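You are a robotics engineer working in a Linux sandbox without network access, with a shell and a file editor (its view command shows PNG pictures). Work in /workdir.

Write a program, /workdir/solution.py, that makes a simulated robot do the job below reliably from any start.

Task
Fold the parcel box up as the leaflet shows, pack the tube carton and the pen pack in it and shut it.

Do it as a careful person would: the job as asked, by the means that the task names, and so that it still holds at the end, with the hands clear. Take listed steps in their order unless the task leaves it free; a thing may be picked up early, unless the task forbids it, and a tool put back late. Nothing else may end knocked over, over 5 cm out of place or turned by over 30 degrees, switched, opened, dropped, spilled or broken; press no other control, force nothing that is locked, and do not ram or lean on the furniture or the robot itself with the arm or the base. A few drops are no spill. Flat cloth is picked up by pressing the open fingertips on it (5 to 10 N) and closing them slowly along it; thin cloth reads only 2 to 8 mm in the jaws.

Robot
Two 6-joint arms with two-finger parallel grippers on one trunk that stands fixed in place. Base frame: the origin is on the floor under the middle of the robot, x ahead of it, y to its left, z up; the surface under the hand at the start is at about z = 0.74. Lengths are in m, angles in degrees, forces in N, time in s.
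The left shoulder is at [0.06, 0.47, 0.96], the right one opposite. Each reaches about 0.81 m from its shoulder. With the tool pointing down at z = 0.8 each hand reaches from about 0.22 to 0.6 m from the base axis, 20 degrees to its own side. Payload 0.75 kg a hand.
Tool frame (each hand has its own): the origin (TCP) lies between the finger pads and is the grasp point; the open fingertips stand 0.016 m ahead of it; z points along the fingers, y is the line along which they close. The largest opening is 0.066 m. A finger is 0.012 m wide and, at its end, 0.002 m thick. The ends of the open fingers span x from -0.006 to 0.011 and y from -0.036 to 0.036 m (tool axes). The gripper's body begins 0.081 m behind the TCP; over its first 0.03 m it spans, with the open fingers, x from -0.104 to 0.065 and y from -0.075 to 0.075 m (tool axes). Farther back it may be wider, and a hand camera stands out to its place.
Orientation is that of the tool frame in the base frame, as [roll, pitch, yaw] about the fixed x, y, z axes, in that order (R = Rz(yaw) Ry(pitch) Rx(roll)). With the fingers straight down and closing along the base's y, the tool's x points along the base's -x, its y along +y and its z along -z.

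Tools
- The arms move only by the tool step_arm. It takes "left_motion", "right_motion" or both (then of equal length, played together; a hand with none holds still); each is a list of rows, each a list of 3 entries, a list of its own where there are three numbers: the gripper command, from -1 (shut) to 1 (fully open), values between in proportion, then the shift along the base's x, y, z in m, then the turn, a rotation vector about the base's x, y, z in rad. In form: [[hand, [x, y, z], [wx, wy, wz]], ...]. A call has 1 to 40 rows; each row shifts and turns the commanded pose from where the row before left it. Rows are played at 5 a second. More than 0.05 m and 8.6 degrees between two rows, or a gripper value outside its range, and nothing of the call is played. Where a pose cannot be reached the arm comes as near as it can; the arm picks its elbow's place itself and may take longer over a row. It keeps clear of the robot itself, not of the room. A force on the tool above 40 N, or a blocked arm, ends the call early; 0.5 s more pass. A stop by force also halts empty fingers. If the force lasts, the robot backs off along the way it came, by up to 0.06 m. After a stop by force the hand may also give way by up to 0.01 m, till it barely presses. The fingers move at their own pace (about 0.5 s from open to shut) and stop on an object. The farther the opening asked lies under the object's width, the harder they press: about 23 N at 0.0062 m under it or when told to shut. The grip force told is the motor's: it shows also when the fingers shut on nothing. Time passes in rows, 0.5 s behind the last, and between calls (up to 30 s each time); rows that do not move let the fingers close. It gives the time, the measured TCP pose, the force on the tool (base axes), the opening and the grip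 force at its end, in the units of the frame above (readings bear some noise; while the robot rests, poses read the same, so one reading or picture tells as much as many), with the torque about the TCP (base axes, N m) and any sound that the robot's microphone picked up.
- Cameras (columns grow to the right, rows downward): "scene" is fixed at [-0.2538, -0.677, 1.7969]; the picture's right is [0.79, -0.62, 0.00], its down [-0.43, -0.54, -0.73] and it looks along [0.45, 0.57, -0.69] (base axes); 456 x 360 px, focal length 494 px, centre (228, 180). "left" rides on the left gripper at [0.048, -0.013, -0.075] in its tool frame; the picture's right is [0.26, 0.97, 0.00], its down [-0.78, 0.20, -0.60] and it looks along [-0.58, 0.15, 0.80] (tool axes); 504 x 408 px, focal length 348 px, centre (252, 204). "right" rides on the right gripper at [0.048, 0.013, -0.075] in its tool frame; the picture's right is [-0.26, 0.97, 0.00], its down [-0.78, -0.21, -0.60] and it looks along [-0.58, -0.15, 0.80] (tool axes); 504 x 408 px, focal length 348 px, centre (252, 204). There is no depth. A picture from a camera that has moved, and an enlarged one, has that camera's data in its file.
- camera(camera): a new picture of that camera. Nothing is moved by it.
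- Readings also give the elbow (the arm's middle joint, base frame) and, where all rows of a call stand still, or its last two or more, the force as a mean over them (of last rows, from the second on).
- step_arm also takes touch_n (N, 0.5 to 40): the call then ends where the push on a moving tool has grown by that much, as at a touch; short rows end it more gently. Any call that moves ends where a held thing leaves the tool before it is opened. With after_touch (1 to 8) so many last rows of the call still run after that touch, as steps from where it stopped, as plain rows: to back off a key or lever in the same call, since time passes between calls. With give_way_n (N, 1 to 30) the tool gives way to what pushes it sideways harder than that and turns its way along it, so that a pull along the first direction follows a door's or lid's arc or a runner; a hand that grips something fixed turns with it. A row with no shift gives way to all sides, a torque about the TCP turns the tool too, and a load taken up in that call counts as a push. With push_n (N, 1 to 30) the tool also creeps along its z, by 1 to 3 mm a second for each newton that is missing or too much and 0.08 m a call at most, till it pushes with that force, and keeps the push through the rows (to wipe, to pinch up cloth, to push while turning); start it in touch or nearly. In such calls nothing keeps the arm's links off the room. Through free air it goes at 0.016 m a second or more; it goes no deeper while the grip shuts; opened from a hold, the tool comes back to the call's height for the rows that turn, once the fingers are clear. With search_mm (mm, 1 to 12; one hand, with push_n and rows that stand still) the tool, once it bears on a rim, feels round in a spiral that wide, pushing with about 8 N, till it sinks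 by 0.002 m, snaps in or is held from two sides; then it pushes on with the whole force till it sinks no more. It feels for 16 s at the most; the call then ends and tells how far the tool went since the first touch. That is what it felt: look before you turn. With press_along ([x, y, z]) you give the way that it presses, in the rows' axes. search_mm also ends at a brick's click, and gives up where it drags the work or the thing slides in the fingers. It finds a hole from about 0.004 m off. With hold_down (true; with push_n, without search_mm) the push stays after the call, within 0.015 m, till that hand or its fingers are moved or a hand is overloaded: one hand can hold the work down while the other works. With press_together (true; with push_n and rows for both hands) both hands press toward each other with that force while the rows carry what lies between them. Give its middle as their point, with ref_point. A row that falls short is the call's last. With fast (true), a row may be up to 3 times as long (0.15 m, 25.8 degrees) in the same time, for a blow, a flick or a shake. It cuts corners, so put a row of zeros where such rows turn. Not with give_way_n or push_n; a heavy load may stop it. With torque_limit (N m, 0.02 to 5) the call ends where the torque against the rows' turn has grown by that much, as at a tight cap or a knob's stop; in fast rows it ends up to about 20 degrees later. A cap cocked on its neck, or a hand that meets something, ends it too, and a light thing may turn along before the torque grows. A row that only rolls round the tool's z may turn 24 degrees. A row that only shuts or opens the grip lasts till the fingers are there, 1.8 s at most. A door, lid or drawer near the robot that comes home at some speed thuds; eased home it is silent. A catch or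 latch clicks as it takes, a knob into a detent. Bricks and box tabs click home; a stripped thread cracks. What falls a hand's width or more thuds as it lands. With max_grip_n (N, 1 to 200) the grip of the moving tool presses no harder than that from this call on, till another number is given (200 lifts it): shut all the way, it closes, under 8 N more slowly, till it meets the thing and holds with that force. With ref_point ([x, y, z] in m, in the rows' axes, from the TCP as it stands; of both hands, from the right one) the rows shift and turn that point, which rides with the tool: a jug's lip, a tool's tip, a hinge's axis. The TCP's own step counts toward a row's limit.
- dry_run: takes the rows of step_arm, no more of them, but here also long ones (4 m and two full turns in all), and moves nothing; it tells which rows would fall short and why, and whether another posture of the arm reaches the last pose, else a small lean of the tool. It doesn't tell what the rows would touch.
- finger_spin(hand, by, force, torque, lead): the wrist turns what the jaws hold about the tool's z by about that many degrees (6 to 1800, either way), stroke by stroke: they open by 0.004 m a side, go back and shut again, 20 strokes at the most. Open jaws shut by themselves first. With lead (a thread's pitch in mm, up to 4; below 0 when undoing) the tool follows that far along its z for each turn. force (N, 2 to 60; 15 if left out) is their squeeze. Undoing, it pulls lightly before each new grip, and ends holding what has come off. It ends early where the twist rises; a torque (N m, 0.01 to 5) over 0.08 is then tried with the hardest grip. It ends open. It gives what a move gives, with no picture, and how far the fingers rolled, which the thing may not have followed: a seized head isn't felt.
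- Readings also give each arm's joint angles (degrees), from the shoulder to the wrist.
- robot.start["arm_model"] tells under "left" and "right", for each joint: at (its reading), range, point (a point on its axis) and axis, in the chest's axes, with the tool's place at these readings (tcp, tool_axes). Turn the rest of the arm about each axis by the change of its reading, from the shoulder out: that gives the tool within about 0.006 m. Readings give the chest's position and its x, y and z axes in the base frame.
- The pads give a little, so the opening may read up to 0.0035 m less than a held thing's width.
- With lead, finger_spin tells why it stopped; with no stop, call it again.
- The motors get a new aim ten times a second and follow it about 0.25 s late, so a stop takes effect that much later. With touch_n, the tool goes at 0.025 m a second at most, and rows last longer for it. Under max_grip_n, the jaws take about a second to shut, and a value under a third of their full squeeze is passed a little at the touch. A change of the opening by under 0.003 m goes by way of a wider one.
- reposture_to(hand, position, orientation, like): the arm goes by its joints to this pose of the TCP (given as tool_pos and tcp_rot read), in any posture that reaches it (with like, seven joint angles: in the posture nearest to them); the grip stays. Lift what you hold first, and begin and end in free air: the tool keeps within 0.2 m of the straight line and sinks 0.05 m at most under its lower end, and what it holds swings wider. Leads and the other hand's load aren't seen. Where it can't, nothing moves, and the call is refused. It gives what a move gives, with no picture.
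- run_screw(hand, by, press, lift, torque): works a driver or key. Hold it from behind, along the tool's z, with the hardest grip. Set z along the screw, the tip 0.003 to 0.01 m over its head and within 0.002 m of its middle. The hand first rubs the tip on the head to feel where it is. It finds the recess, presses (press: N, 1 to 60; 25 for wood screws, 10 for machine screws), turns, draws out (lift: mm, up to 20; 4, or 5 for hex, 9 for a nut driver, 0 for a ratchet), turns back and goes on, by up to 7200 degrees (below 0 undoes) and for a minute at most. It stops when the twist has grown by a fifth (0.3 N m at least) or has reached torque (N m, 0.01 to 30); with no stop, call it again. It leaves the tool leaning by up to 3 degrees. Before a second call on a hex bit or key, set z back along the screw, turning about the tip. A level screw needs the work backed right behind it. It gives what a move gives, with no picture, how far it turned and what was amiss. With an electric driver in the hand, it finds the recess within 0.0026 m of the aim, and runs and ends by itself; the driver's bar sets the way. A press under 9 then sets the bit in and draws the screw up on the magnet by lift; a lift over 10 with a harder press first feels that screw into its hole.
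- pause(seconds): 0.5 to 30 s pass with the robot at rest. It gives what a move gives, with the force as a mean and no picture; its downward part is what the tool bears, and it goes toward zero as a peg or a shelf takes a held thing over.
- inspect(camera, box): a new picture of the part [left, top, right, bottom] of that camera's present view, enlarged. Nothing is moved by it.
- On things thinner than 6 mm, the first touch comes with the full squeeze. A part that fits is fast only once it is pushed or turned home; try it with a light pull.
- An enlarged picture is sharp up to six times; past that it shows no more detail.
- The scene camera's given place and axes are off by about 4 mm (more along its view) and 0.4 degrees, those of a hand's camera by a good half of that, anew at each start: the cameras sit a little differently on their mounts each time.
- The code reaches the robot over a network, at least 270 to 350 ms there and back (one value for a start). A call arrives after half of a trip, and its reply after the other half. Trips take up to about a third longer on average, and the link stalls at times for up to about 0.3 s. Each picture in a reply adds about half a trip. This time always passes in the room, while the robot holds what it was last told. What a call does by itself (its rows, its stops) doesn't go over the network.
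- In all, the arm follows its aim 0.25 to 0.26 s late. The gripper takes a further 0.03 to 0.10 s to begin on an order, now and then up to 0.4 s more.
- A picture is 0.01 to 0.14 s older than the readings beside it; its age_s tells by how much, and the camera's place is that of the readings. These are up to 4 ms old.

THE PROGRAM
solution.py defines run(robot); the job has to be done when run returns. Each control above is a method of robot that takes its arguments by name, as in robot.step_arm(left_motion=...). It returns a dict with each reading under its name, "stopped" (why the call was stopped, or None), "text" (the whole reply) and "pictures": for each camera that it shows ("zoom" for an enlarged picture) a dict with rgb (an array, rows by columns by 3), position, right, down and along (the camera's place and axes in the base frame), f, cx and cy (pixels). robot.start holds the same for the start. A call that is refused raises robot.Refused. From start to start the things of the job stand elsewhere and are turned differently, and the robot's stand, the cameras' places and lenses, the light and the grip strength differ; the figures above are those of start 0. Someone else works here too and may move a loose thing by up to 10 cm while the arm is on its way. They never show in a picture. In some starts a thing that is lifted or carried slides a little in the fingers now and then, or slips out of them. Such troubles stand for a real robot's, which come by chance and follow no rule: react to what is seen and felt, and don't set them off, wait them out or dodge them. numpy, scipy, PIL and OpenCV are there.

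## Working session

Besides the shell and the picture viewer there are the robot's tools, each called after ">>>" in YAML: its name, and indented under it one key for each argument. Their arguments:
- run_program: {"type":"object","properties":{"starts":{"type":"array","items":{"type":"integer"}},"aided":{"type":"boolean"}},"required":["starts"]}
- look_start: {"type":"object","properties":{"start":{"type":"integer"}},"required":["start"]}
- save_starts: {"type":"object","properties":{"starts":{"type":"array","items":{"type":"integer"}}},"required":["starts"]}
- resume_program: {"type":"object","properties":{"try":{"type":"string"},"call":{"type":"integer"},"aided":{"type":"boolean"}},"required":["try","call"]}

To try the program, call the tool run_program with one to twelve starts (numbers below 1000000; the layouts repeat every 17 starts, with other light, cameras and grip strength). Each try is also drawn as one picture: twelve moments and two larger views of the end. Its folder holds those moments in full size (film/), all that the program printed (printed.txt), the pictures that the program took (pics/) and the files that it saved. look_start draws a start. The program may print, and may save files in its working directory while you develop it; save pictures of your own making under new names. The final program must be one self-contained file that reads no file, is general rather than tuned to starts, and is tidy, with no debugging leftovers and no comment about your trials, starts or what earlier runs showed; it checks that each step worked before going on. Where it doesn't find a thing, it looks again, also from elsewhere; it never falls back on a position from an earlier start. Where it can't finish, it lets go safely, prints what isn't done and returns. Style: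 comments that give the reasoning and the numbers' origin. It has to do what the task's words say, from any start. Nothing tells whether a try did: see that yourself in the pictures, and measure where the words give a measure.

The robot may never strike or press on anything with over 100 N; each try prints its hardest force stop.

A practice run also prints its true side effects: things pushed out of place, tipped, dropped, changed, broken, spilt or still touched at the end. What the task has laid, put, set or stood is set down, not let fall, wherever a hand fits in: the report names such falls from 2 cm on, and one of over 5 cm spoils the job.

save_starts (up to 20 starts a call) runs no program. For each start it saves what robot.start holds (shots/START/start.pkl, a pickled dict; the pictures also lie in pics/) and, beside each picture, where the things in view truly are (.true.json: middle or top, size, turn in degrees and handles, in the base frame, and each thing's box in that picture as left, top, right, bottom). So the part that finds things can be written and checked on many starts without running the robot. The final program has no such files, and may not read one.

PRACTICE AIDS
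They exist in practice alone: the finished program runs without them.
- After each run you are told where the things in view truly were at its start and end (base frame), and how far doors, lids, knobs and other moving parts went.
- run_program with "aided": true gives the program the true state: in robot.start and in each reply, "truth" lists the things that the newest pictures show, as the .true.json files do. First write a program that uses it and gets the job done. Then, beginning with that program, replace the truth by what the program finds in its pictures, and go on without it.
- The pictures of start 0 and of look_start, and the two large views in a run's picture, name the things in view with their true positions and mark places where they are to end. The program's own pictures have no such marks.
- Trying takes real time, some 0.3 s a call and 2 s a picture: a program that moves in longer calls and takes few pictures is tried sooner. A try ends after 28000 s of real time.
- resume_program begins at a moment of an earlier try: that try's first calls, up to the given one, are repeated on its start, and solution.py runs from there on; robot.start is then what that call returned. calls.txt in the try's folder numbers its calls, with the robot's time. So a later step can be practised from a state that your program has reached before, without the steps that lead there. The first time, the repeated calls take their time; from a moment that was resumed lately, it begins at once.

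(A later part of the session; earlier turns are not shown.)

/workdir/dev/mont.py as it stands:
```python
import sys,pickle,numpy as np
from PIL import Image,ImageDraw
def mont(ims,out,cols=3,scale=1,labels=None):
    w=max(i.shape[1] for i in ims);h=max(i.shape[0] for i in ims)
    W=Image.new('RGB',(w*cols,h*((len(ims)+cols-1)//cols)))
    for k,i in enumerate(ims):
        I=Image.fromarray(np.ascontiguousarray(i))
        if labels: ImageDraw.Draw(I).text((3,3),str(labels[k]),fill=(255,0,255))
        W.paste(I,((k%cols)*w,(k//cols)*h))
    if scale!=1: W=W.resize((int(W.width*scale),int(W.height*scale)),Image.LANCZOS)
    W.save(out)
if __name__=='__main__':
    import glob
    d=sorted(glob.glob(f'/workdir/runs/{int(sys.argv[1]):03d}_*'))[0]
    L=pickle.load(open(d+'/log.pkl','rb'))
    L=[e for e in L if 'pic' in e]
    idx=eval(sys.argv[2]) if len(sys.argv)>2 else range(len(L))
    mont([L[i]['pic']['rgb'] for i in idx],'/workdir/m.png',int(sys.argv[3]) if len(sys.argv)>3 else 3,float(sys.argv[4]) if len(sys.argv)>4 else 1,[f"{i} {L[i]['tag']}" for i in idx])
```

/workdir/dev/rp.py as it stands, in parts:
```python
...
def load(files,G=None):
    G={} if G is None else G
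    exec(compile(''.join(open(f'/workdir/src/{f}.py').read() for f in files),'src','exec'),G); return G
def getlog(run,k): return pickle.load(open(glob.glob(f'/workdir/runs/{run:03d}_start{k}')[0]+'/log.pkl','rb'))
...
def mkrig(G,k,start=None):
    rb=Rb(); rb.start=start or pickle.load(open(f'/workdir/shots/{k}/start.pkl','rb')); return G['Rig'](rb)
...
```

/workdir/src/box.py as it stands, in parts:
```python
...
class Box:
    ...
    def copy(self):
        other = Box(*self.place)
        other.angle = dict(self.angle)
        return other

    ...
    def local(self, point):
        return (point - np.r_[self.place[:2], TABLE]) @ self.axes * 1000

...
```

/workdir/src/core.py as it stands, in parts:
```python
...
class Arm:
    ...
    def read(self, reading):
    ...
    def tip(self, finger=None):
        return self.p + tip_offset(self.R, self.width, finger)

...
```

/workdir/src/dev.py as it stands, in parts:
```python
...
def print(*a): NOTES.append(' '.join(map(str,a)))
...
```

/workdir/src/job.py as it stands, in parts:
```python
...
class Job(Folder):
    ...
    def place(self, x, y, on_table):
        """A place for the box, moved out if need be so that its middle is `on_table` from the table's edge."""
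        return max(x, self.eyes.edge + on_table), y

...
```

```bash
cd /workdir; cat dev/rp.py; cat dev/lg.py
```

```text
"""replay helpers: load src files and a run's log"""
import sys,pickle,glob,numpy as np,time
sys.path.insert(0,'/workdir/dev')
from mont import mont
def load(files,G=None):
    G={} if G is None else G
    exec(compile(''.join(open(f'/workdir/src/{f}.py').read() for f in files),'src','exec'),G); return G
def getlog(run,k): return pickle.load(open(glob.glob(f'/workdir/runs/{run:03d}_start{k}')[0]+'/log.pkl','rb'))
class Rb: pass
def mkrig(G,k,start=None):
    rb=Rb(); rb.start=start or pickle.load(open(f'/workdir/shots/{k}/start.pkl','rb')); return G['Rig'](rb)
def view_of(G,rig,e):
    a=rig.arms[e['cam']]; a.read(e['read']); v=G['View'](a,e['pic'],getattr(rig,'edge',0)); v.pic=e['pic']; v.e=e; return v
def known(L):
    K={}
    for e in L:
        for t in e['truth'] or []: K[t['name']]=t
    return K
def overlay(G,v,body,pose=None,feature=None,im=None,reach=4):
    import cv2
    pose=pose or v.pose(); im=v.pic['rgb'].copy() if im is None else im
    w,n,f=G['find_edges'](v,pose,body,v.tint if feature is None else feature,reach)
    q=v.project(body.edges[:,:,0][w].mean(0),pose); m=(q*n).sum(1)-f
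    for p,d in zip(q,m): cv2.circle(im,(int(round(p[0])),int(round(p[1]))),1,(0,200,0) if abs(d)<1.5 else (255,0,255),-1)
    return im
def calibrated(G,k,run=63):
    L=getlog(run,k); rig=mkrig(G,k); C,pl=pickle.load(open('/workdir/cal63.pkl','rb'))[k]
    for n,a in rig.arms.items(): a.offsets,a.mount,a.grey=C[n]
    return L,rig,[view_of(G,rig,e) for e in L if 'pic' in e],pl
import sys,pickle,glob,numpy as np
np.set_printoptions(precision=1,suppress=True,linewidth=200)
L=pickle.load(open(sorted(glob.glob(f'/workdir/runs/{int(sys.argv[1]):03d}_*'))[int(sys.argv[4]) if len(sys.argv)>4 else 0]+'/log.pkl','rb'))
for e in L[int(sys.argv[2])-1:int(sys.argv[3])]:
    r=e['read']; T={t['name']:t for t in e['truth'] or []}; b=T.get('parcel box')
    print(e['n'],e['call'][:5],r['time'],*[f"{n[0]} {np.array(r[n+'_tool_pos'])*1e3} F{np.array(r[n+'_ft_force'])} w{r[n+'_grip_width']*1e3:.1f}" for n in('left','right')],b and b['centre'],r.get('stopped') or '')
```

```bash
cd /workdir/dev; cat > k1.py <<'E'
import sys,re
from rp import *
G=load(['core','box','sight','calib','fold','job','dev']); Box=G['Box']
np.set_printoptions(precision=1,suppress=True,linewidth=220)
run=int(sys.argv[1]); a,b=sys.argv[3],sys.argv[4]; keys=sys.argv[5].split(',')
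for k in map(int,sys.argv[2].split(',')):
    L=getlog(run,k); N=open(f'/workdir/runs/{run:03d}_start{k}/notes.txt').read().splitlines()
    def num(tag,after=0):
        if tag.isdigit(): return int(tag)
        return next(int(l.split()[0]) for l in N if l.split()[1:] and l.split()[0].isdigit() and ' '.join(l.split()[1:]).startswith(tag) and int(l.split()[0])>after)
    n0=num(a); n1=num(b,n0); print('####',k)
    rig=mkrig(G,k%17); box=None
    for e in L:
        if e['call']=='look':
            for n,c in e['cal'].items(): rig.arms[n].offsets,rig.arms[n].mount=c[:2]
            err=e['fit'][0]-e['true'][0]; continue
        if e['truth'] and any(t['name']=='parcel box' for t in e['truth']) or box: box=G['truth_box'](e,box)
        if n0<=e['n']<=n1 and e['call']=='step_arm':
            bb=box.copy(); bb.place=bb.place+[*err[:2],0]
            out=[]
            for n in (('left','right') if box.flip>0 else ('right','left')):
                arm=rig.arms[n]; arm.read(e['read']); z=-arm.R[:,2]@bb.axes
                out.append(f"{bb.local(arm.tip())} L{np.degrees(np.arctan2(z[1],z[2])):.0f} F{arm.force@bb.axes} w{arm.width*1e3:.1f} g{e['read'][n+'_gripper_force']:.0f}")
            S={v:k_ for k_,v in G['SH_'].items()}
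            print(e['n'],' '.join(f"{s}{box.angle[S[s]]:.0f}" for s in keys),f"@{box.place[0]*1e3:.0f},{box.place[1]*1e3:.0f}",*out[:int(sys.argv[6]) if len(sys.argv)>6 else 1],'CLICK' if 'click' in e['text'] else '')
E
python3 k1.py 65 0,12,5,9,11,2,4,10 hooked pinched FW,WT,IW,FS,FFE,NS,NFE
```

```text
#### 0
271 FW44 WT104 IW6 FS84 FFE89 NS86 NFE84 @371,36 [ 0.8 96.2 32.5] L55 F[-1.9  4.4  5.3] w47.1 g0 
272 FW43 WT105 IW6 FS84 FFE89 NS87 NFE84 @371,36 [ 0.1 90.5 36.2] L56 F[-1.   4.1  0.8] w42.1 g1 
273 FW46 WT102 IW6 FS84 FFE89 NS87 NFE84 @371,36 [ 0.4 88.8 37.5] L55 F[-2.   6.2 -2.6] w43.0 g3 
274 FW61 WT90 IW5 FS83 FFE84 NS86 NFE86 @371,36 [ 0.6 83.3 41.5] L55 F[-2.   7.4 -2.3] w43.2 g3 
275 FW80 WT74 IW3 FS82 FFE92 NS85 NFE88 @371,36 [ 0.8 72.7 44.5] L51 F[-0.9  5.6 -2.3] w46.8 g2 
276 FW88 WT77 IW4 FS85 FFE102 NS86 NFE94 @371,36 [ 1.1 67.3 42.7] L37 F[ 1.5  1.3 -0.1] w46.1 g0 
277 FW86 WT96 IW8 FS91 FFE96 NS90 NFE91 @371,36 [ 1.  70.4 35.4] L22 F[-0.7  2.3  4.8] w42.3 g1 
278 FW86 WT95 IW12 FS91 FFE96 NS90 NFE90 @371,36 [ 1.4 67.5 34.6] L16 F[-1.6  3.4  7.7] w42.1 g0 
279 FW87 WT94 IW22 FS92 FFE95 NS90 NFE89 @371,36 [ 1.4 67.1 33.2] L8 F[-3.6  4.7 12.7] w36.9 g1 
280 FW87 WT94 IW27 FS92 FFE93 NS90 NFE89 @371,36 [ 1.2 67.4 30.2] L7 F[0.2 1.2 7.4] w37.1 g0 
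281 FW88 WT93 IW42 FS92 FFE92 NS90 NFE89 @371,37 [ 1.2 67.9 25.2] L2 F[-0.6  2.3  6.6] w33.4 g1 
282 FW88 WT97 IW51 FS91 FFE90 NS90 NFE90 @371,38 [ 1.1 70.9 19.5] L-4 F[0.  0.6 0.2] w28.8 g4 
283 FW88 WT97 IW51 FS91 FFE90 NS90 NFE90 @370,36 [ 0.4 70.6 20.5] L-3 F[-2.   3.   1.1] w27.9 g3 
284 FW89 WT97 IW61 FS91 FFE90 NS90 NFE90 @370,32 [-0.5 74.6 20.3] L-5 F[-1.1  1.3  1.4] w21.5 g7 
285 FW89 WT96 IW62 FS90 FFE90 NS90 NFE90 @370,32 [-0.4 74.7 20.4] L-5 F[ 2.3 -4.   5.2] w20.8 g21 
286 FW89 WT96 IW62 FS90 FFE90 NS90 NFE90 @369,33 [ 0.2 75.3 20.2] L-4 F[ 1.9 -4.1  1.2] w20.6 g21 
287 FW89 WT96 IW63 FS90 FFE90 NS90 NFE90 @369,35 [ 0.4 75.  20.2] L-4 F[ 1.4 -2.7  1.6] w20.4 g20 
#### 12
262 FW41 WT101 IW7 FS82 FFE85 NS86 NFE83 @356,34 [ 1.5 99.3 30. ] L54 F[-0.8  3.9  3.3] w47.2 g0 
263 FW42 WT101 IW7 FS82 FFE85 NS86 NFE83 @356,34 [-0.4 92.3 34.4] L56 F[-0.6  4.8  1. ] w41.9 g1 
264 FW47 WT96 IW7 FS82 FFE84 NS86 NFE83 @356,34 [-0.4 89.9 37.1] L55 F[ 1.9  2.6 -5.5] w43.1 g3 
265 FW64 WT82 IW5 FS82 FFE84 NS84 NFE85 @356,34 [-0.5 83.4 41.3] L55 F[ 0.2  3.5 -5. ] w43.1 g3 
266 FW81 WT68 IW3 FS81 FFE91 NS84 NFE88 @356,34 [-0.4 73.1 43.8] L51 F[-1.5  5.3 -1.7] w45.9 g2 
267 FW86 WT72 IW5 FS83 FFE98 NS84 NFE92 @356,34 [-0.3 69.7 42.7] L37 F[0.2 1.3 1.1] w45.2 g0 
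268 FW84 WT95 IW8 FS90 FFE96 NS90 NFE89 @356,34 [-0.3 70.2 33.9] L22 F[0.5 0.3 5.6] w42.7 g1 
269 FW85 WT94 IW13 FS92 FFE97 NS90 NFE90 @356,34 [ 0.5 69.  32.7] L16 F[-3.   4.   7.2] w42.1 g0 
270 FW86 WT92 IW21 FS92 FFE96 NS90 NFE89 @356,34 [ 0.8 67.1 32.7] L8 F[-3.6  3.3 14. ] w37.2 g0 
271 FW86 WT92 IW25 FS92 FFE94 NS90 NFE89 @356,34 [ 0.6 67.5 30.7] L7 F[-1.1  2.5  8.9] w37.0 g0 
272 FW88 WT97 IW35 FS90 FFE90 NS90 NFE90 @356,35 [ 0.5 67.9 24.1] L1 F[-1.9  1.8  6.2] w33.3 g0 
273 FW88 WT97 IW46 FS90 FFE90 NS90 NFE90 @356,36 [ 0.6 69.3 18. ] L-4 F[-1.7  0.9  3.3] w30.9 g1 
274 FW89 WT96 IW62 FS90 FFE90 NS90 NFE90 @356,32 [ 0.9 74.4 17.8] L-6 F[-0.5  0.4  6.4] w20.8 g6 
275 FW89 WT96 IW62 FS90 FFE90 NS90 NFE90 @356,32 [ 0.9 74.4 17.9] L-6 F[ 1.9 -3.6  6. ] w20.2 g21 
276 FW89 WT96 IW63 FS90 FFE90 NS90 NFE90 @355,33 [ 1.7 74.4 18. ] L-5 F[ 2.4 -4.5  2.4] w20.3 g21 
277 FW89 WT95 IW64 FS90 FFE90 NS90 NFE90 @355,35 [ 0.4 73.7 18.3] L-5 F[ 1.5 -3.2  1.1] w20.0 g21 
#### 5
264 FW41 WT102 IW7 FS83 FFE85 NS86 NFE83 @369,36 [  4.4 100.6  31.7] L54 F[-0.4  3.   3.7] w46.9 g0 
265 FW40 WT104 IW7 FS84 FFE86 NS86 NFE83 @369,36 [ 4.4 93.6 35.7] L56 F[-0.3  3.6  1.6] w42.0 g0 
266 FW45 WT99 IW7 FS83 FFE83 NS86 NFE83 @369,36 [ 4.3 90.9 38.6] L55 F[ 0.4  2.7 -5.2] w43.4 g2 
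267 FW58 WT88 IW6 FS83 FFE83 NS85 NFE85 @369,36 [ 4.  86.2 42.7] L55 F[-0.6  3.4 -5. ] w43.4 g4 
268 FW74 WT77 IW4 FS82 FFE87 NS85 NFE87 @369,36 [ 3.1 76.3 45.6] L51 F[-2.6  4.3 -2.7] w46.3 g2 
269 FW81 WT79 IW5 FS84 FFE96 NS85 NFE92 @369,36 [ 3.2 71.6 44.1] L37 F[0.8 0.4 1.6] w45.2 g1 
270 FW80 WT94 IW10 FS90 FFE95 NS90 NFE90 @369,36 [ 3.5 72.1 37.2] L22 F[-1.8  3.1  8.3] w42.6 g1 
271 FW82 WT92 IW17 FS91 FFE96 NS90 NFE91 @370,36 [ 3.3 70.  36.5] L16 F[-2.6  3.9  8.5] w42.2 g0 
272 FW84 WT87 IW30 FS92 FFE96 NS90 NFE89 @370,36 [ 3.5 68.1 34.5] L7 F[-4.   4.3 13.5] w37.7 g2 
273 FW84 WT87 IW34 FS92 FFE94 NS90 NFE89 @370,36 [ 3.3 68.5 32.4] L7 F[-0.7  2.4  9.2] w37.3 g0 
274 FW88 WT96 IW39 FS90 FFE90 NS90 NFE90 @369,39 [ 4.4 67.7 24.2] L1 F[-1.4  0.2  4.1] w33.6 g0 
275 FW88 WT98 IW50 FS90 FFE90 NS90 NFE90 @369,38 [ 3.5 71.  20.9] L-4 F[-1.9  2.   4.1] w27.8 g3 
276 FW89 WT97 IW61 FS90 FFE90 NS90 NFE90 @369,36 [ 3.7 74.4 19.7] L-7 F[-2.9  3.5  6.9] w22.0 g8 
277 FW89 WT95 IW64 FS90 FFE90 NS90 NFE90 @369,36 [ 3.8 74.4 19.9] L-6 F[ 3.  -3.8  4.6] w20.8 g20 
278 FW89 WT95 IW64 FS90 FFE90 NS90 NFE90 @369,36 [ 3.6 74.5 19.9] L-5 F[ 2.8 -4.7  3.4] w20.6 g19 
279 FW89 WT94 IW65 FS90 FFE90 NS90 NFE90 @369,38 [ 4.4 74.  19.8] L-6 F[ 2.5 -3.9  2.6] w20.8 g18 
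#### 9
265 FW38 WT102 IW7 FS82 FFE83 NS85 NFE82 @384,30 [ 1.  99.8 30. ] L55 F[-1.1  4.1  2.7] w47.7 g0 
266 FW38 WT104 IW8 FS83 FFE86 NS85 NFE82 @384,30 [-1.  93.1 33.8] L55 F[-0.8  3.7  1.5] w42.8 g0 
267 FW44 WT98 IW7 FS82 FFE83 NS85 NFE82 @384,30 [-1.4 89.7 37.3] L55 F[-0.5  5.4 -3.7] w43.7 g3 
268 FW56 WT88 IW6 FS82 FFE83 NS84 NFE84 @384,30 [-1.4 85.1 41.2] L55 F[-1.1  4.5 -3.9] w43.8 g4 
269 FW75 WT75 IW4 FS81 FFE88 NS83 NFE87 @384,30 [-0.7 74.5 44.1] L50 F[-1.4  5.4 -1.8] w45.8 g2 
270 FW83 WT77 IW5 FS83 FFE98 NS84 NFE95 @384,30 [-0.3 68.8 42.7] L37 F[1.3 1.  2.1] w45.3 g0 
271 FW80 WT95 IW8 FS90 FFE95 NS90 NFE92 @384,30 [-0.2 71.  36.1] L22 F[-0.4  1.6  7.1] w42.7 g1 
272 FW82 WT93 IW15 FS91 FFE96 NS90 NFE93 @384,30 [ 0.5 69.4 35.2] L16 F[-3.8  4.9  9.2] w42.1 g0 
273 FW84 WT89 IW25 FS92 FFE97 NS90 NFE90 @384,30 [ 1.  66.7 34.3] L8 F[-5.1  5.9 14.2] w37.9 g2 
274 FW84 WT89 IW28 FS92 FFE95 NS90 NFE90 @384,30 [ 1.  66.7 32.8] L7 F[-2.5  3.6 11.6] w37.2 g0 
275 FW87 WT91 IW43 FS90 FFE89 NS90 NFE89 @384,31 [ 0.6 67.6 24.8] L1 F[-0.7  1.3  5. ] w33.2 g0 
276 FW88 WT98 IW48 FS90 FFE90 NS90 NFE90 @384,31 [ 0.6 69.7 21.5] L-4 F[-2.4  2.   5.6] w27.3 g3 
277 FW89 WT98 IW60 FS90 FFE90 NS90 NFE90 @383,29 [ 0.6 73.2 20.4] L-6 F[-2.2  2.2  7.7] w20.4 g9 
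278 FW90 WT87 IW74 FS89 FFE90 NS89 NFE90 @384,29 [-0.1 72.8 20.5] L-6 F[ 0.6 -1.7  7.4] w18.4 g28 
279 FW89 WT82 IW82 FS89 FFE90 NS89 NFE90 @384,29 [ 0.1 73.5 20.6] L-5 F[ 2.  -2.8  5.1] w16.9 g23 
280 FW89 WT81 IW84 FS89 FFE90 NS89 NFE90 @384,30 [ 0.2 73.9 20.8] L-5 F[ 0.6 -1.7  3. ] w16.7 g22 
#### 11
252 FW39 WT101 IW7 FS82 FFE82 NS86 NFE82 @355,30 [  2.9 100.7  30.9] L54 F[-0.1  4.5  3.9] w47.6 g0 
253 FW40 WT102 IW7 FS82 FFE84 NS86 NFE82 @355,30 [ 1.2 91.2 36. ] L56 F[-2.3  3.8  2.7] w43.0 g0 
254 FW44 WT98 IW7 FS82 FFE83 NS86 NFE82 @355,30 [ 0.8 89.2 38.1] L55 F[ 1.2  1.6 -5.2] w43.5 g3 
255 FW56 WT86 IW6 FS82 FFE83 NS84 NFE84 @355,30 [ 1.  84.3 43.1] L55 F[-0.9  3.2 -4.7] w43.8 g3 
256 FW57 WT70 IW5 FS81 FFE84 NS83 NFE84 @357,29 [-0.4 76.8 44.7] L50 F[-0.1  8.3 -3. ] w54.6 g24 
257 FW51 WT90 IW6 FS81 FFE83 NS83 NFE82 @357,29 [-0.5 77.1 34.1] L36 F[ 2.6  1.1 -0.8] w48.3 g18 
258 FW58 WT94 IW10 FS83 FFE95 NS85 NFE89 @356,30 [-0.9 73.2 30.3] L21 F[0.6 0.3 0.3] w46.9 g28 
259 FW63 WT95 IW10 FS85 FFE101 NS86 NFE95 @356,30 [-0.4 71.1 29.1] L16 F[-1.5  3.1  1. ] w47.0 g28 
260 FW68 WT96 IW12 FS89 FFE107 NS89 NFE100 @356,30 [-0.2 69.4 26.9] L7 F[-2.4  2.5  5.2] w46.4 g27 
261 FW68 WT96 IW13 FS89 FFE107 NS89 NFE100 @356,30 [-0.1 69.2 26.9] L7 F[-3.2  3.7  5.8] w46.4 g27 
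262 FW72 WT88 IW22 FS91 FFE112 NS91 NFE105 @356,30 [ 0.4 68.  25.6] L2 F[-1.9  3.5  7.9] w46.0 g26 
263 FW76 WT65 IW50 FS92 FFE113 NS88 NFE88 @356,30 [ 1.  67.6 24.4] L-3 F[-2.5  2.1 10.9] w44.7 g27 
264 FW79 WT41 IW76 FS92 FFE113 NS87 NFE88 @356,30 [ 1.  67.6 24.1] L-6 F[-1.9  1.3 13.1] w42.5 g26 
265 FW77 WT36 IW83 FS92 FFE109 NS87 NFE88 @356,30 [ 1.1 69.3 23.7] L-5 F[-0.9 -3.4  8.4] w41.2 g30 
266 FW76 WT32 IW87 FS92 FFE108 NS86 NFE88 @355,30 [ 0.8 70.8 23.8] L-5 F[ 2.4 -4.6  7.9] w41.0 g28 
267 FW76 WT31 IW89 FS92 FFE107 NS87 NFE88 @356,33 [ 0.7 70.7 23.6] L-5 F[ 1.1 -2.3  4.2] w40.9 g28 
#### 2
280 FW48 WT100 IW6 FS83 FFE89 NS86 NFE84 @359,34 [ 1.6 98.5 31. ] L55 F[-1.4  5.1  5. ] w48.2 g1 
281 FW47 WT101 IW7 FS84 FFE88 NS86 NFE84 @359,34 [-0.1 91.6 35.8] L56 F[-0.6  3.8  2.2] w42.1 g0 
282 FW49 WT98 IW6 FS84 FFE85 NS86 NFE84 @359,34 [-0.3 88.9 38.1] L55 F[-0.4  4.6 -4.4] w42.9 g2 
283 FW59 WT89 IW6 FS83 FFE84 NS85 NFE85 @359,34 [-0.5 85.1 41.4] L55 F[-0.7  3.1 -5. ] w43.5 g3 
284 FW75 WT77 IW4 FS82 FFE88 NS84 NFE87 @359,34 [-0.2 75.7 44. ] L51 F[-1.5  5.4 -0.7] w47.0 g2 
285 FW83 WT78 IW6 FS84 FFE98 NS85 NFE93 @359,34 [ 0.3 70.7 42.7] L37 F[-0.7  1.9  1.9] w46.1 g1 
286 FW81 WT94 IW13 FS91 FFE95 NS90 NFE90 @359,34 [ 0.8 72.5 36.1] L21 F[-1.3  3.   9.1] w42.7 g1 
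287 FW82 WT92 IW17 FS91 FFE95 NS90 NFE91 @359,34 [ 1.1 70.5 35.7] L16 F[-2.6  4.   9. ] w42.2 g0 
288 FW84 WT88 IW30 FS92 FFE95 NS91 NFE92 @359,34 [ 1.9 66.9 32.9] L7 F[-1.8  1.4 11.5] w39.6 g7 
289 FW85 WT87 IW36 FS92 FFE92 NS90 NFE89 @359,34 [ 1.7 67.7 30.3] L7 F[ 0.6 -0.2  7.3] w38.4 g4 
290 FW88 WT97 IW40 FS90 FFE90 NS90 NFE90 @358,37 [ 0.9 68.7 22.1] L1 F[-2.   3.   3.3] w33.5 g1 
291 FW88 WT98 IW56 FS90 FFE90 NS90 NFE90 @357,35 [ 2.6 73.1 18. ] L-4 F[-2.5  1.4  2.5] w25.4 g6 
292 FW89 WT96 IW63 FS90 FFE90 NS90 NFE90 @358,34 [ 2.  74.5 17.8] L-6 F[-2.4  4.6  5.8] w22.1 g16 
293 FW90 WT82 IW81 FS89 FFE90 NS89 NFE90 @358,34 [ 2.4 75.3 17.6] L-6 F[ 0.6 -2.   4.6] w19.0 g23 
294 FW90 WT78 IW89 FS89 FFE90 NS89 NFE90 @358,33 [ 1.3 76.9 17.8] L-6 F[ 2.3 -4.1  3.8] w17.1 g19 
295 FW90 WT71 IW109 FS88 FFE90 NS88 NFE90 @359,34 [ 1.8 79.8 17.9] L-6 F[ 1.6 -2.7  4.3] w9.1 g25 
#### 4
237 FW42 WT103 IW7 FS83 FFE86 NS85 NFE83 @359,36 [ 0.6 99.7 31.2] L55 F[-1.6  4.5  4.8] w48.0 g0 
238 FW43 WT104 IW7 FS84 FFE90 NS86 NFE86 @359,36 [-0.1 91.5 34.8] L56 F[0.8 2.9 0.6] w42.0 g0 
239 FW45 WT101 IW7 FS84 FFE85 NS86 NFE82 @359,36 [-1.3 90.2 37.4] L55 F[ 1.2  1.5 -5.8] w42.9 g3 
240 FW57 WT91 IW6 FS83 FFE83 NS84 NFE84 @359,36 [-1.  86.3 41.2] L55 F[ 1.5  3.9 -5.9] w43.4 g4 
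241 FW75 WT77 IW4 FS82 FFE88 NS84 NFE87 @359,36 [-0.7 75.8 44.8] L51 F[-1.6  5.8 -0.8] w46.3 g2 
242 FW83 WT79 IW5 FS84 FFE98 NS85 NFE95 @359,36 [-0.4 70.3 42.9] L37 F[1.  0.9 1.2] w45.7 g1 
243 FW83 WT95 IW10 FS91 FFE96 NS90 NFE93 @359,36 [-0.4 71.4 36.2] L22 F[-1.8  2.3  7.3] w42.1 g1 
244 FW85 WT94 IW15 FS92 FFE97 NS91 NFE94 @359,36 [ 0.7 68.9 34.8] L16 F[-3.3  3.9  8. ] w41.7 g0 
245 FW86 WT89 IW29 FS92 FFE96 NS89 NFE89 @359,36 [ 1. 68. 33.] L8 F[-3.7  4.8 13.8] w37.3 g0 
246 FW86 WT89 IW34 FS92 FFE93 NS90 NFE89 @359,36 [ 0.8 68.3 30.3] L7 F[-0.6  2.1  7.1] w37.0 g0 
247 FW88 WT97 IW39 FS90 FFE90 NS90 NFE90 @359,37 [ 0.5 68.7 23. ] L1 F[-1.4  0.8  3.5] w33.1 g0 
248 FW88 WT97 IW47 FS90 FFE90 NS90 NFE90 @358,38 [ 1.3 70.4 20.6] L-3 F[-1.   0.9  1.1] w30.9 g2 
249 FW88 WT97 IW49 FS90 FFE90 NS90 NFE90 @360,37 [ 1.9 69.9 19.6] L-4 F[-1.1  1.3  3.2] w30.3 g2 
250 FW89 WT97 IW61 FS90 FFE90 NS90 NFE90 @360,33 [ 2.4 73.9 20. ] L-6 F[-2.9  2.   4.7] w21.7 g10 
251 FW89 WT84 IW80 FS89 FFE90 NS89 NFE90 @360,32 [ 1.4 75.3 20. ] L-5 F[ 0.8 -1.8  7.6] w17.8 g23 
252 FW90 WT70 IW103 FS88 FFE90 NS88 NFE90 @360,31 [ 1.9 77.3 19.9] L-5 F[ 1.  -1.2  3.3] w12.7 g22 
253 FW90 WT71 IW110 FS88 FFE90 NS88 NFE90 @360,30 [ 2.2 79.8 19.8] L-5 F[ 2.3 -4.1  1.1] w8.5 g33 
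#### 10
221 FW41 WT103 IW6 FS83 FFE85 NS86 NFE82 @357,35 [  2.5 100.6  30.7] L54 F[-1.1  4.4  4. ] w47.9 g0 
222 FW42 WT104 IW7 FS84 FFE88 NS86 NFE84 @357,35 [ 0.9 92.9 34.9] L55 F[0.1 2.4 0.9] w42.7 g0 
223 FW44 WT100 IW7 FS83 FFE83 NS86 NFE83 @357,35 [ 0.6 90.3 38.1] L55 F[ 1.1  2.6 -5.4] w43.4 g3 
224 FW57 WT89 IW6 FS83 FFE83 NS85 NFE84 @357,35 [ 0.6 85.7 42.3] L55 F[-0.1  5.5 -3.4] w43.6 g3 
225 FW72 WT79 IW4 FS82 FFE87 NS84 NFE87 @357,35 [ 1.1 76.5 44.8] L50 F[-1.7  5.1 -2.6] w46.4 g2 
226 FW81 WT80 IW5 FS83 FFE98 NS84 NFE94 @357,35 [ 1.1 70.8 43.5] L37 F[ 1.  -0.   0.9] w45.7 g0 
227 FW81 WT95 IW10 FS91 FFE96 NS90 NFE92 @357,35 [ 1.3 72.  37. ] L22 F[-0.7  1.9  7.5] w41.8 g1 
228 FW84 WT93 IW15 FS92 FFE99 NS91 NFE95 @357,35 [ 2.1 69.4 35.2] L16 F[-4.  6. 10.] w41.2 g0 
229 FW85 WT90 IW23 FS92 FFE98 NS90 NFE89 @357,35 [ 2.1 67.7 36.1] L7 F[-4.9  6.8 16.7] w37.2 g0 
230 FW85 WT88 IW30 FS92 FFE96 NS89 NFE89 @357,35 [ 2.  68.  33.8] L7 F[-2.1  3.7 12.2] w37.2 g0 
231 FW88 WT97 IW37 FS90 FFE90 NS90 NFE90 @357,36 [ 1.7 69.  25.3] L1 F[-1.8  2.1  5.5] w33.8 g0 
232 FW88 WT98 IW49 FS90 FFE90 NS90 NFE90 @357,35 [ 2.  71.6 21.8] L-4 F[-1.8  2.6  6.5] w27.4 g3 
233 FW89 WT97 IW61 FS90 FFE90 NS90 NFE90 @356,33 [ 3.5 74.9 20.8] L-6 F[-3.1  4.2  9.8] w21.2 g7 
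234 FW90 WT85 IW77 FS89 FFE90 NS89 NFE90 @356,33 [ 2.4 75.  20.9] L-6 F[ 0.6 -1.5  8.4] w18.5 g23 
235 FW91 WT72 IW99 FS88 FFE90 NS88 NFE90 @357,32 [ 1.7 76.9 20.6] L-5 F[ 0.1 -0.3  6.6] w14.1 g27 
236 FW90 WT70 IW110 FS88 FFE90 NS88 NFE90 @357,32 [ 2.  79.1 20.3] L-5 F[ 1.4 -3.2  3.3] w8.8 g31 
```

```bash
cd /workdir/dev; python3 k1.py 65 2,4,7,8,10,15,9,5 pinched "let go" FW,WT,IW; grep -n -E "^ *(255|256|257)\b" ../runs/065_start11/calls.txt | cut -c1-600
```

```text
#### 2
295 FW90 WT71 IW109 @359,34 [ 1.8 79.8 17.9] L-6 F[ 1.6 -2.7  4.3] w9.1 g25 
296 FW90 WT72 IW108 @359,34 [ 2.  79.8 17.7] L-6 F[-2.9  1.5 21.3] w9.1 g26 
297 FW90 WT75 IW105 @359,34 [ 2.2 79.7 17.2] L-6 F[-5.   4.4 28.1] w9.1 g26 
298 FW90 WT80 IW101 @359,34 [ 2.1 79.7 16.5] L-6 F[-4.8  5.5 31.8] w9.1 g27 
299 FW89 WT80 IW100 @358,37 [ 1.1 78.9 64.6] L-7 F[ 0.1  0.5 -2.9] w30.1 g0 
#### 4
253 FW90 WT71 IW110 @360,30 [ 2.2 79.8 19.8] L-5 F[ 2.3 -4.1  1.1] w8.5 g33 
254 FW90 WT71 IW109 @360,30 [ 2.4 79.9 19.7] L-5 F[-2.4 -0.2 22. ] w8.5 g33 
255 FW90 WT73 IW107 @360,30 [ 2.5 79.8 19.5] L-5 F[-3.1  2.5 29.4] w8.5 g33 
256 FW90 WT75 IW105 @360,30 [ 2.6 79.8 19.3] L-5 F[-4.6  2.3 30.6] w8.7 g33 
257 FW90 WT79 IW102 @361,30 [ 1.7 79.7 18.7] L-5 F[-6.5  5.3 34.4] w8.7 g33 
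258 FW90 WT79 IW100 @360,35 [ 3.2 79.2 67. ] L-6 F[ 0.9 -0.1 -2.2] w29.8 g0 
#### 7
316 FW89 WT72 IW101 @346,30 [ 4.6 75.8 18.8] L-5 F[ 1.2 -2.9  0.5] w13.3 g16 
317 FW90 WT73 IW107 @346,30 [ 4.3 77.4 18.6] L-6 F[-3.5  2.9 22.6] w8.8 g26 
318 FW90 WT79 IW101 @346,30 [ 4.6 77.5 17.8] L-6 F[-3.6  3.1 27.3] w8.9 g26 
319 FW90 WT79 IW100 @346,34 [ 4.3 77.  65.1] L-7 F[-0.9 -0.2 -2.5] w30.1 g0 
#### 8
275 FW90 WT72 IW109 @359,28 [ 2.2 78.3 18.8] L-5 F[ 1.3 -2.   1.5] w8.8 g33 
276 FW90 WT72 IW108 @359,28 [ 2.4 78.6 18.6] L-5 F[-1.8 -1.9 23.9] w8.8 g33 
277 FW90 WT74 IW107 @359,28 [ 2.5 78.6 18.5] L-5 F[-2.9  0.9 26.5] w8.8 g33 
278 FW90 WT75 IW105 @359,28 [ 2.6 78.6 18.3] L-5 F[-3.9  3.1 31.3] w8.8 g34 
279 FW90 WT78 IW100 @358,30 [ 2.  78.5 65. ] L-7 F[ 1.2  0.3 -2. ] w30.1 g0 
#### 10
236 FW90 WT70 IW110 @357,32 [ 2.  79.1 20.3] L-5 F[ 1.4 -3.2  3.3] w8.8 g31 
237 FW90 WT71 IW109 @357,32 [ 2.3 79.1 20.2] L-5 F[-3.4  1.6 25.3] w8.8 g31 
238 FW90 WT72 IW108 @357,32 [ 2.4 79.  19.9] L-5 F[-4.   4.1 30.2] w8.8 g31 
239 FW90 WT75 IW106 @357,32 [ 2.6 78.9 19.8] L-5 F[-6.4  4.9 34. ] w8.8 g31 
240 FW90 WT78 IW101 @356,36 [ 1.7 80.2 66.3] L-7 F[ 0.  -0.9 -1.9] w29.6 g0 
#### 15
289 FW90 WT70 IW110 @358,-35 [-0.3 78.7 17.3] L-5 F[ 0.4 -3.1  1.4] w8.8 g23 
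290 FW90 WT72 IW108 @358,-35 [-0.3 79.  17. ] L-5 F[-3.4  1.1 21.6] w8.8 g22 
291 FW90 WT78 IW102 @358,-35 [-0.2 78.9 16.6] L-5 F[-3.5  3.3 26.7] w8.8 g33 
292 FW90 WT79 IW101 @358,-35 [-0.1 78.7 16.4] L-5 F[-3.3  3.  35.5] w8.8 g33 
293 FW90 WT80 IW99 @358,-38 [-2.9 81.2 66. ] L-7 F[ 1.5  0.2 -2.8] w29.8 g0 
#### 9
280 FW89 WT81 IW84 @384,30 [ 0.2 73.9 20.8] L-5 F[ 0.6 -1.7  3. ] w16.7 g22 
281 FW89 WT81 IW85 @384,30 [ 0.5 74.  20.4] L-5 F[-2.9 -0.2 24.7] w16.3 g22 
282 FW90 WT79 IW87 @384,30 [ 0.6 73.8 20.3] L-5 F[-3.9  1.9 29.6] w15.9 g21 
283 FW91 WT77 IW89 @384,30 [ 1.1 73.7 19.7] L-5 F[-4.7  2.6 31.8] w15.8 g20 
284 FW86 WT73 IW64 @383,46 [ 0.4 63.8 63.9] L-7 F[-0.3  0.2 -1.9] w30.5 g1 
#### 5
279 FW89 WT94 IW65 @369,38 [ 4.4 74.  19.8] L-6 F[ 2.5 -3.9  2.6] w20.8 g18 
280 FW89 WT94 IW66 @369,38 [ 4.8 74.3 19.6] L-5 F[-2.1  0.4 24.9] w20.7 g19 
281 FW89 WT93 IW66 @369,38 [ 5.  74.2 19.5] L-5 F[-2.9  1.  28.3] w20.6 g19 
282 FW89 WT92 IW68 @369,38 [ 5.4 74.3 18.7] L-5 F[-3.9  2.2 30.6] w20.6 g18 
283 FW89 WT92 IW68 @369,38 [ 5.7 73.8 16.5] L-5 F[-3.   1.9 31.5] w21.4 g20 
284 FW87 WT86 IW56 @368,51 [ 4.8 65.1 66.2] L-7 F[ 0.3  0.3 -2.3] w30.9 g1 
255:255 688.8 s step_arm
256:256 690.8 s step_arm
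257:257 692.7 s step_arm
```

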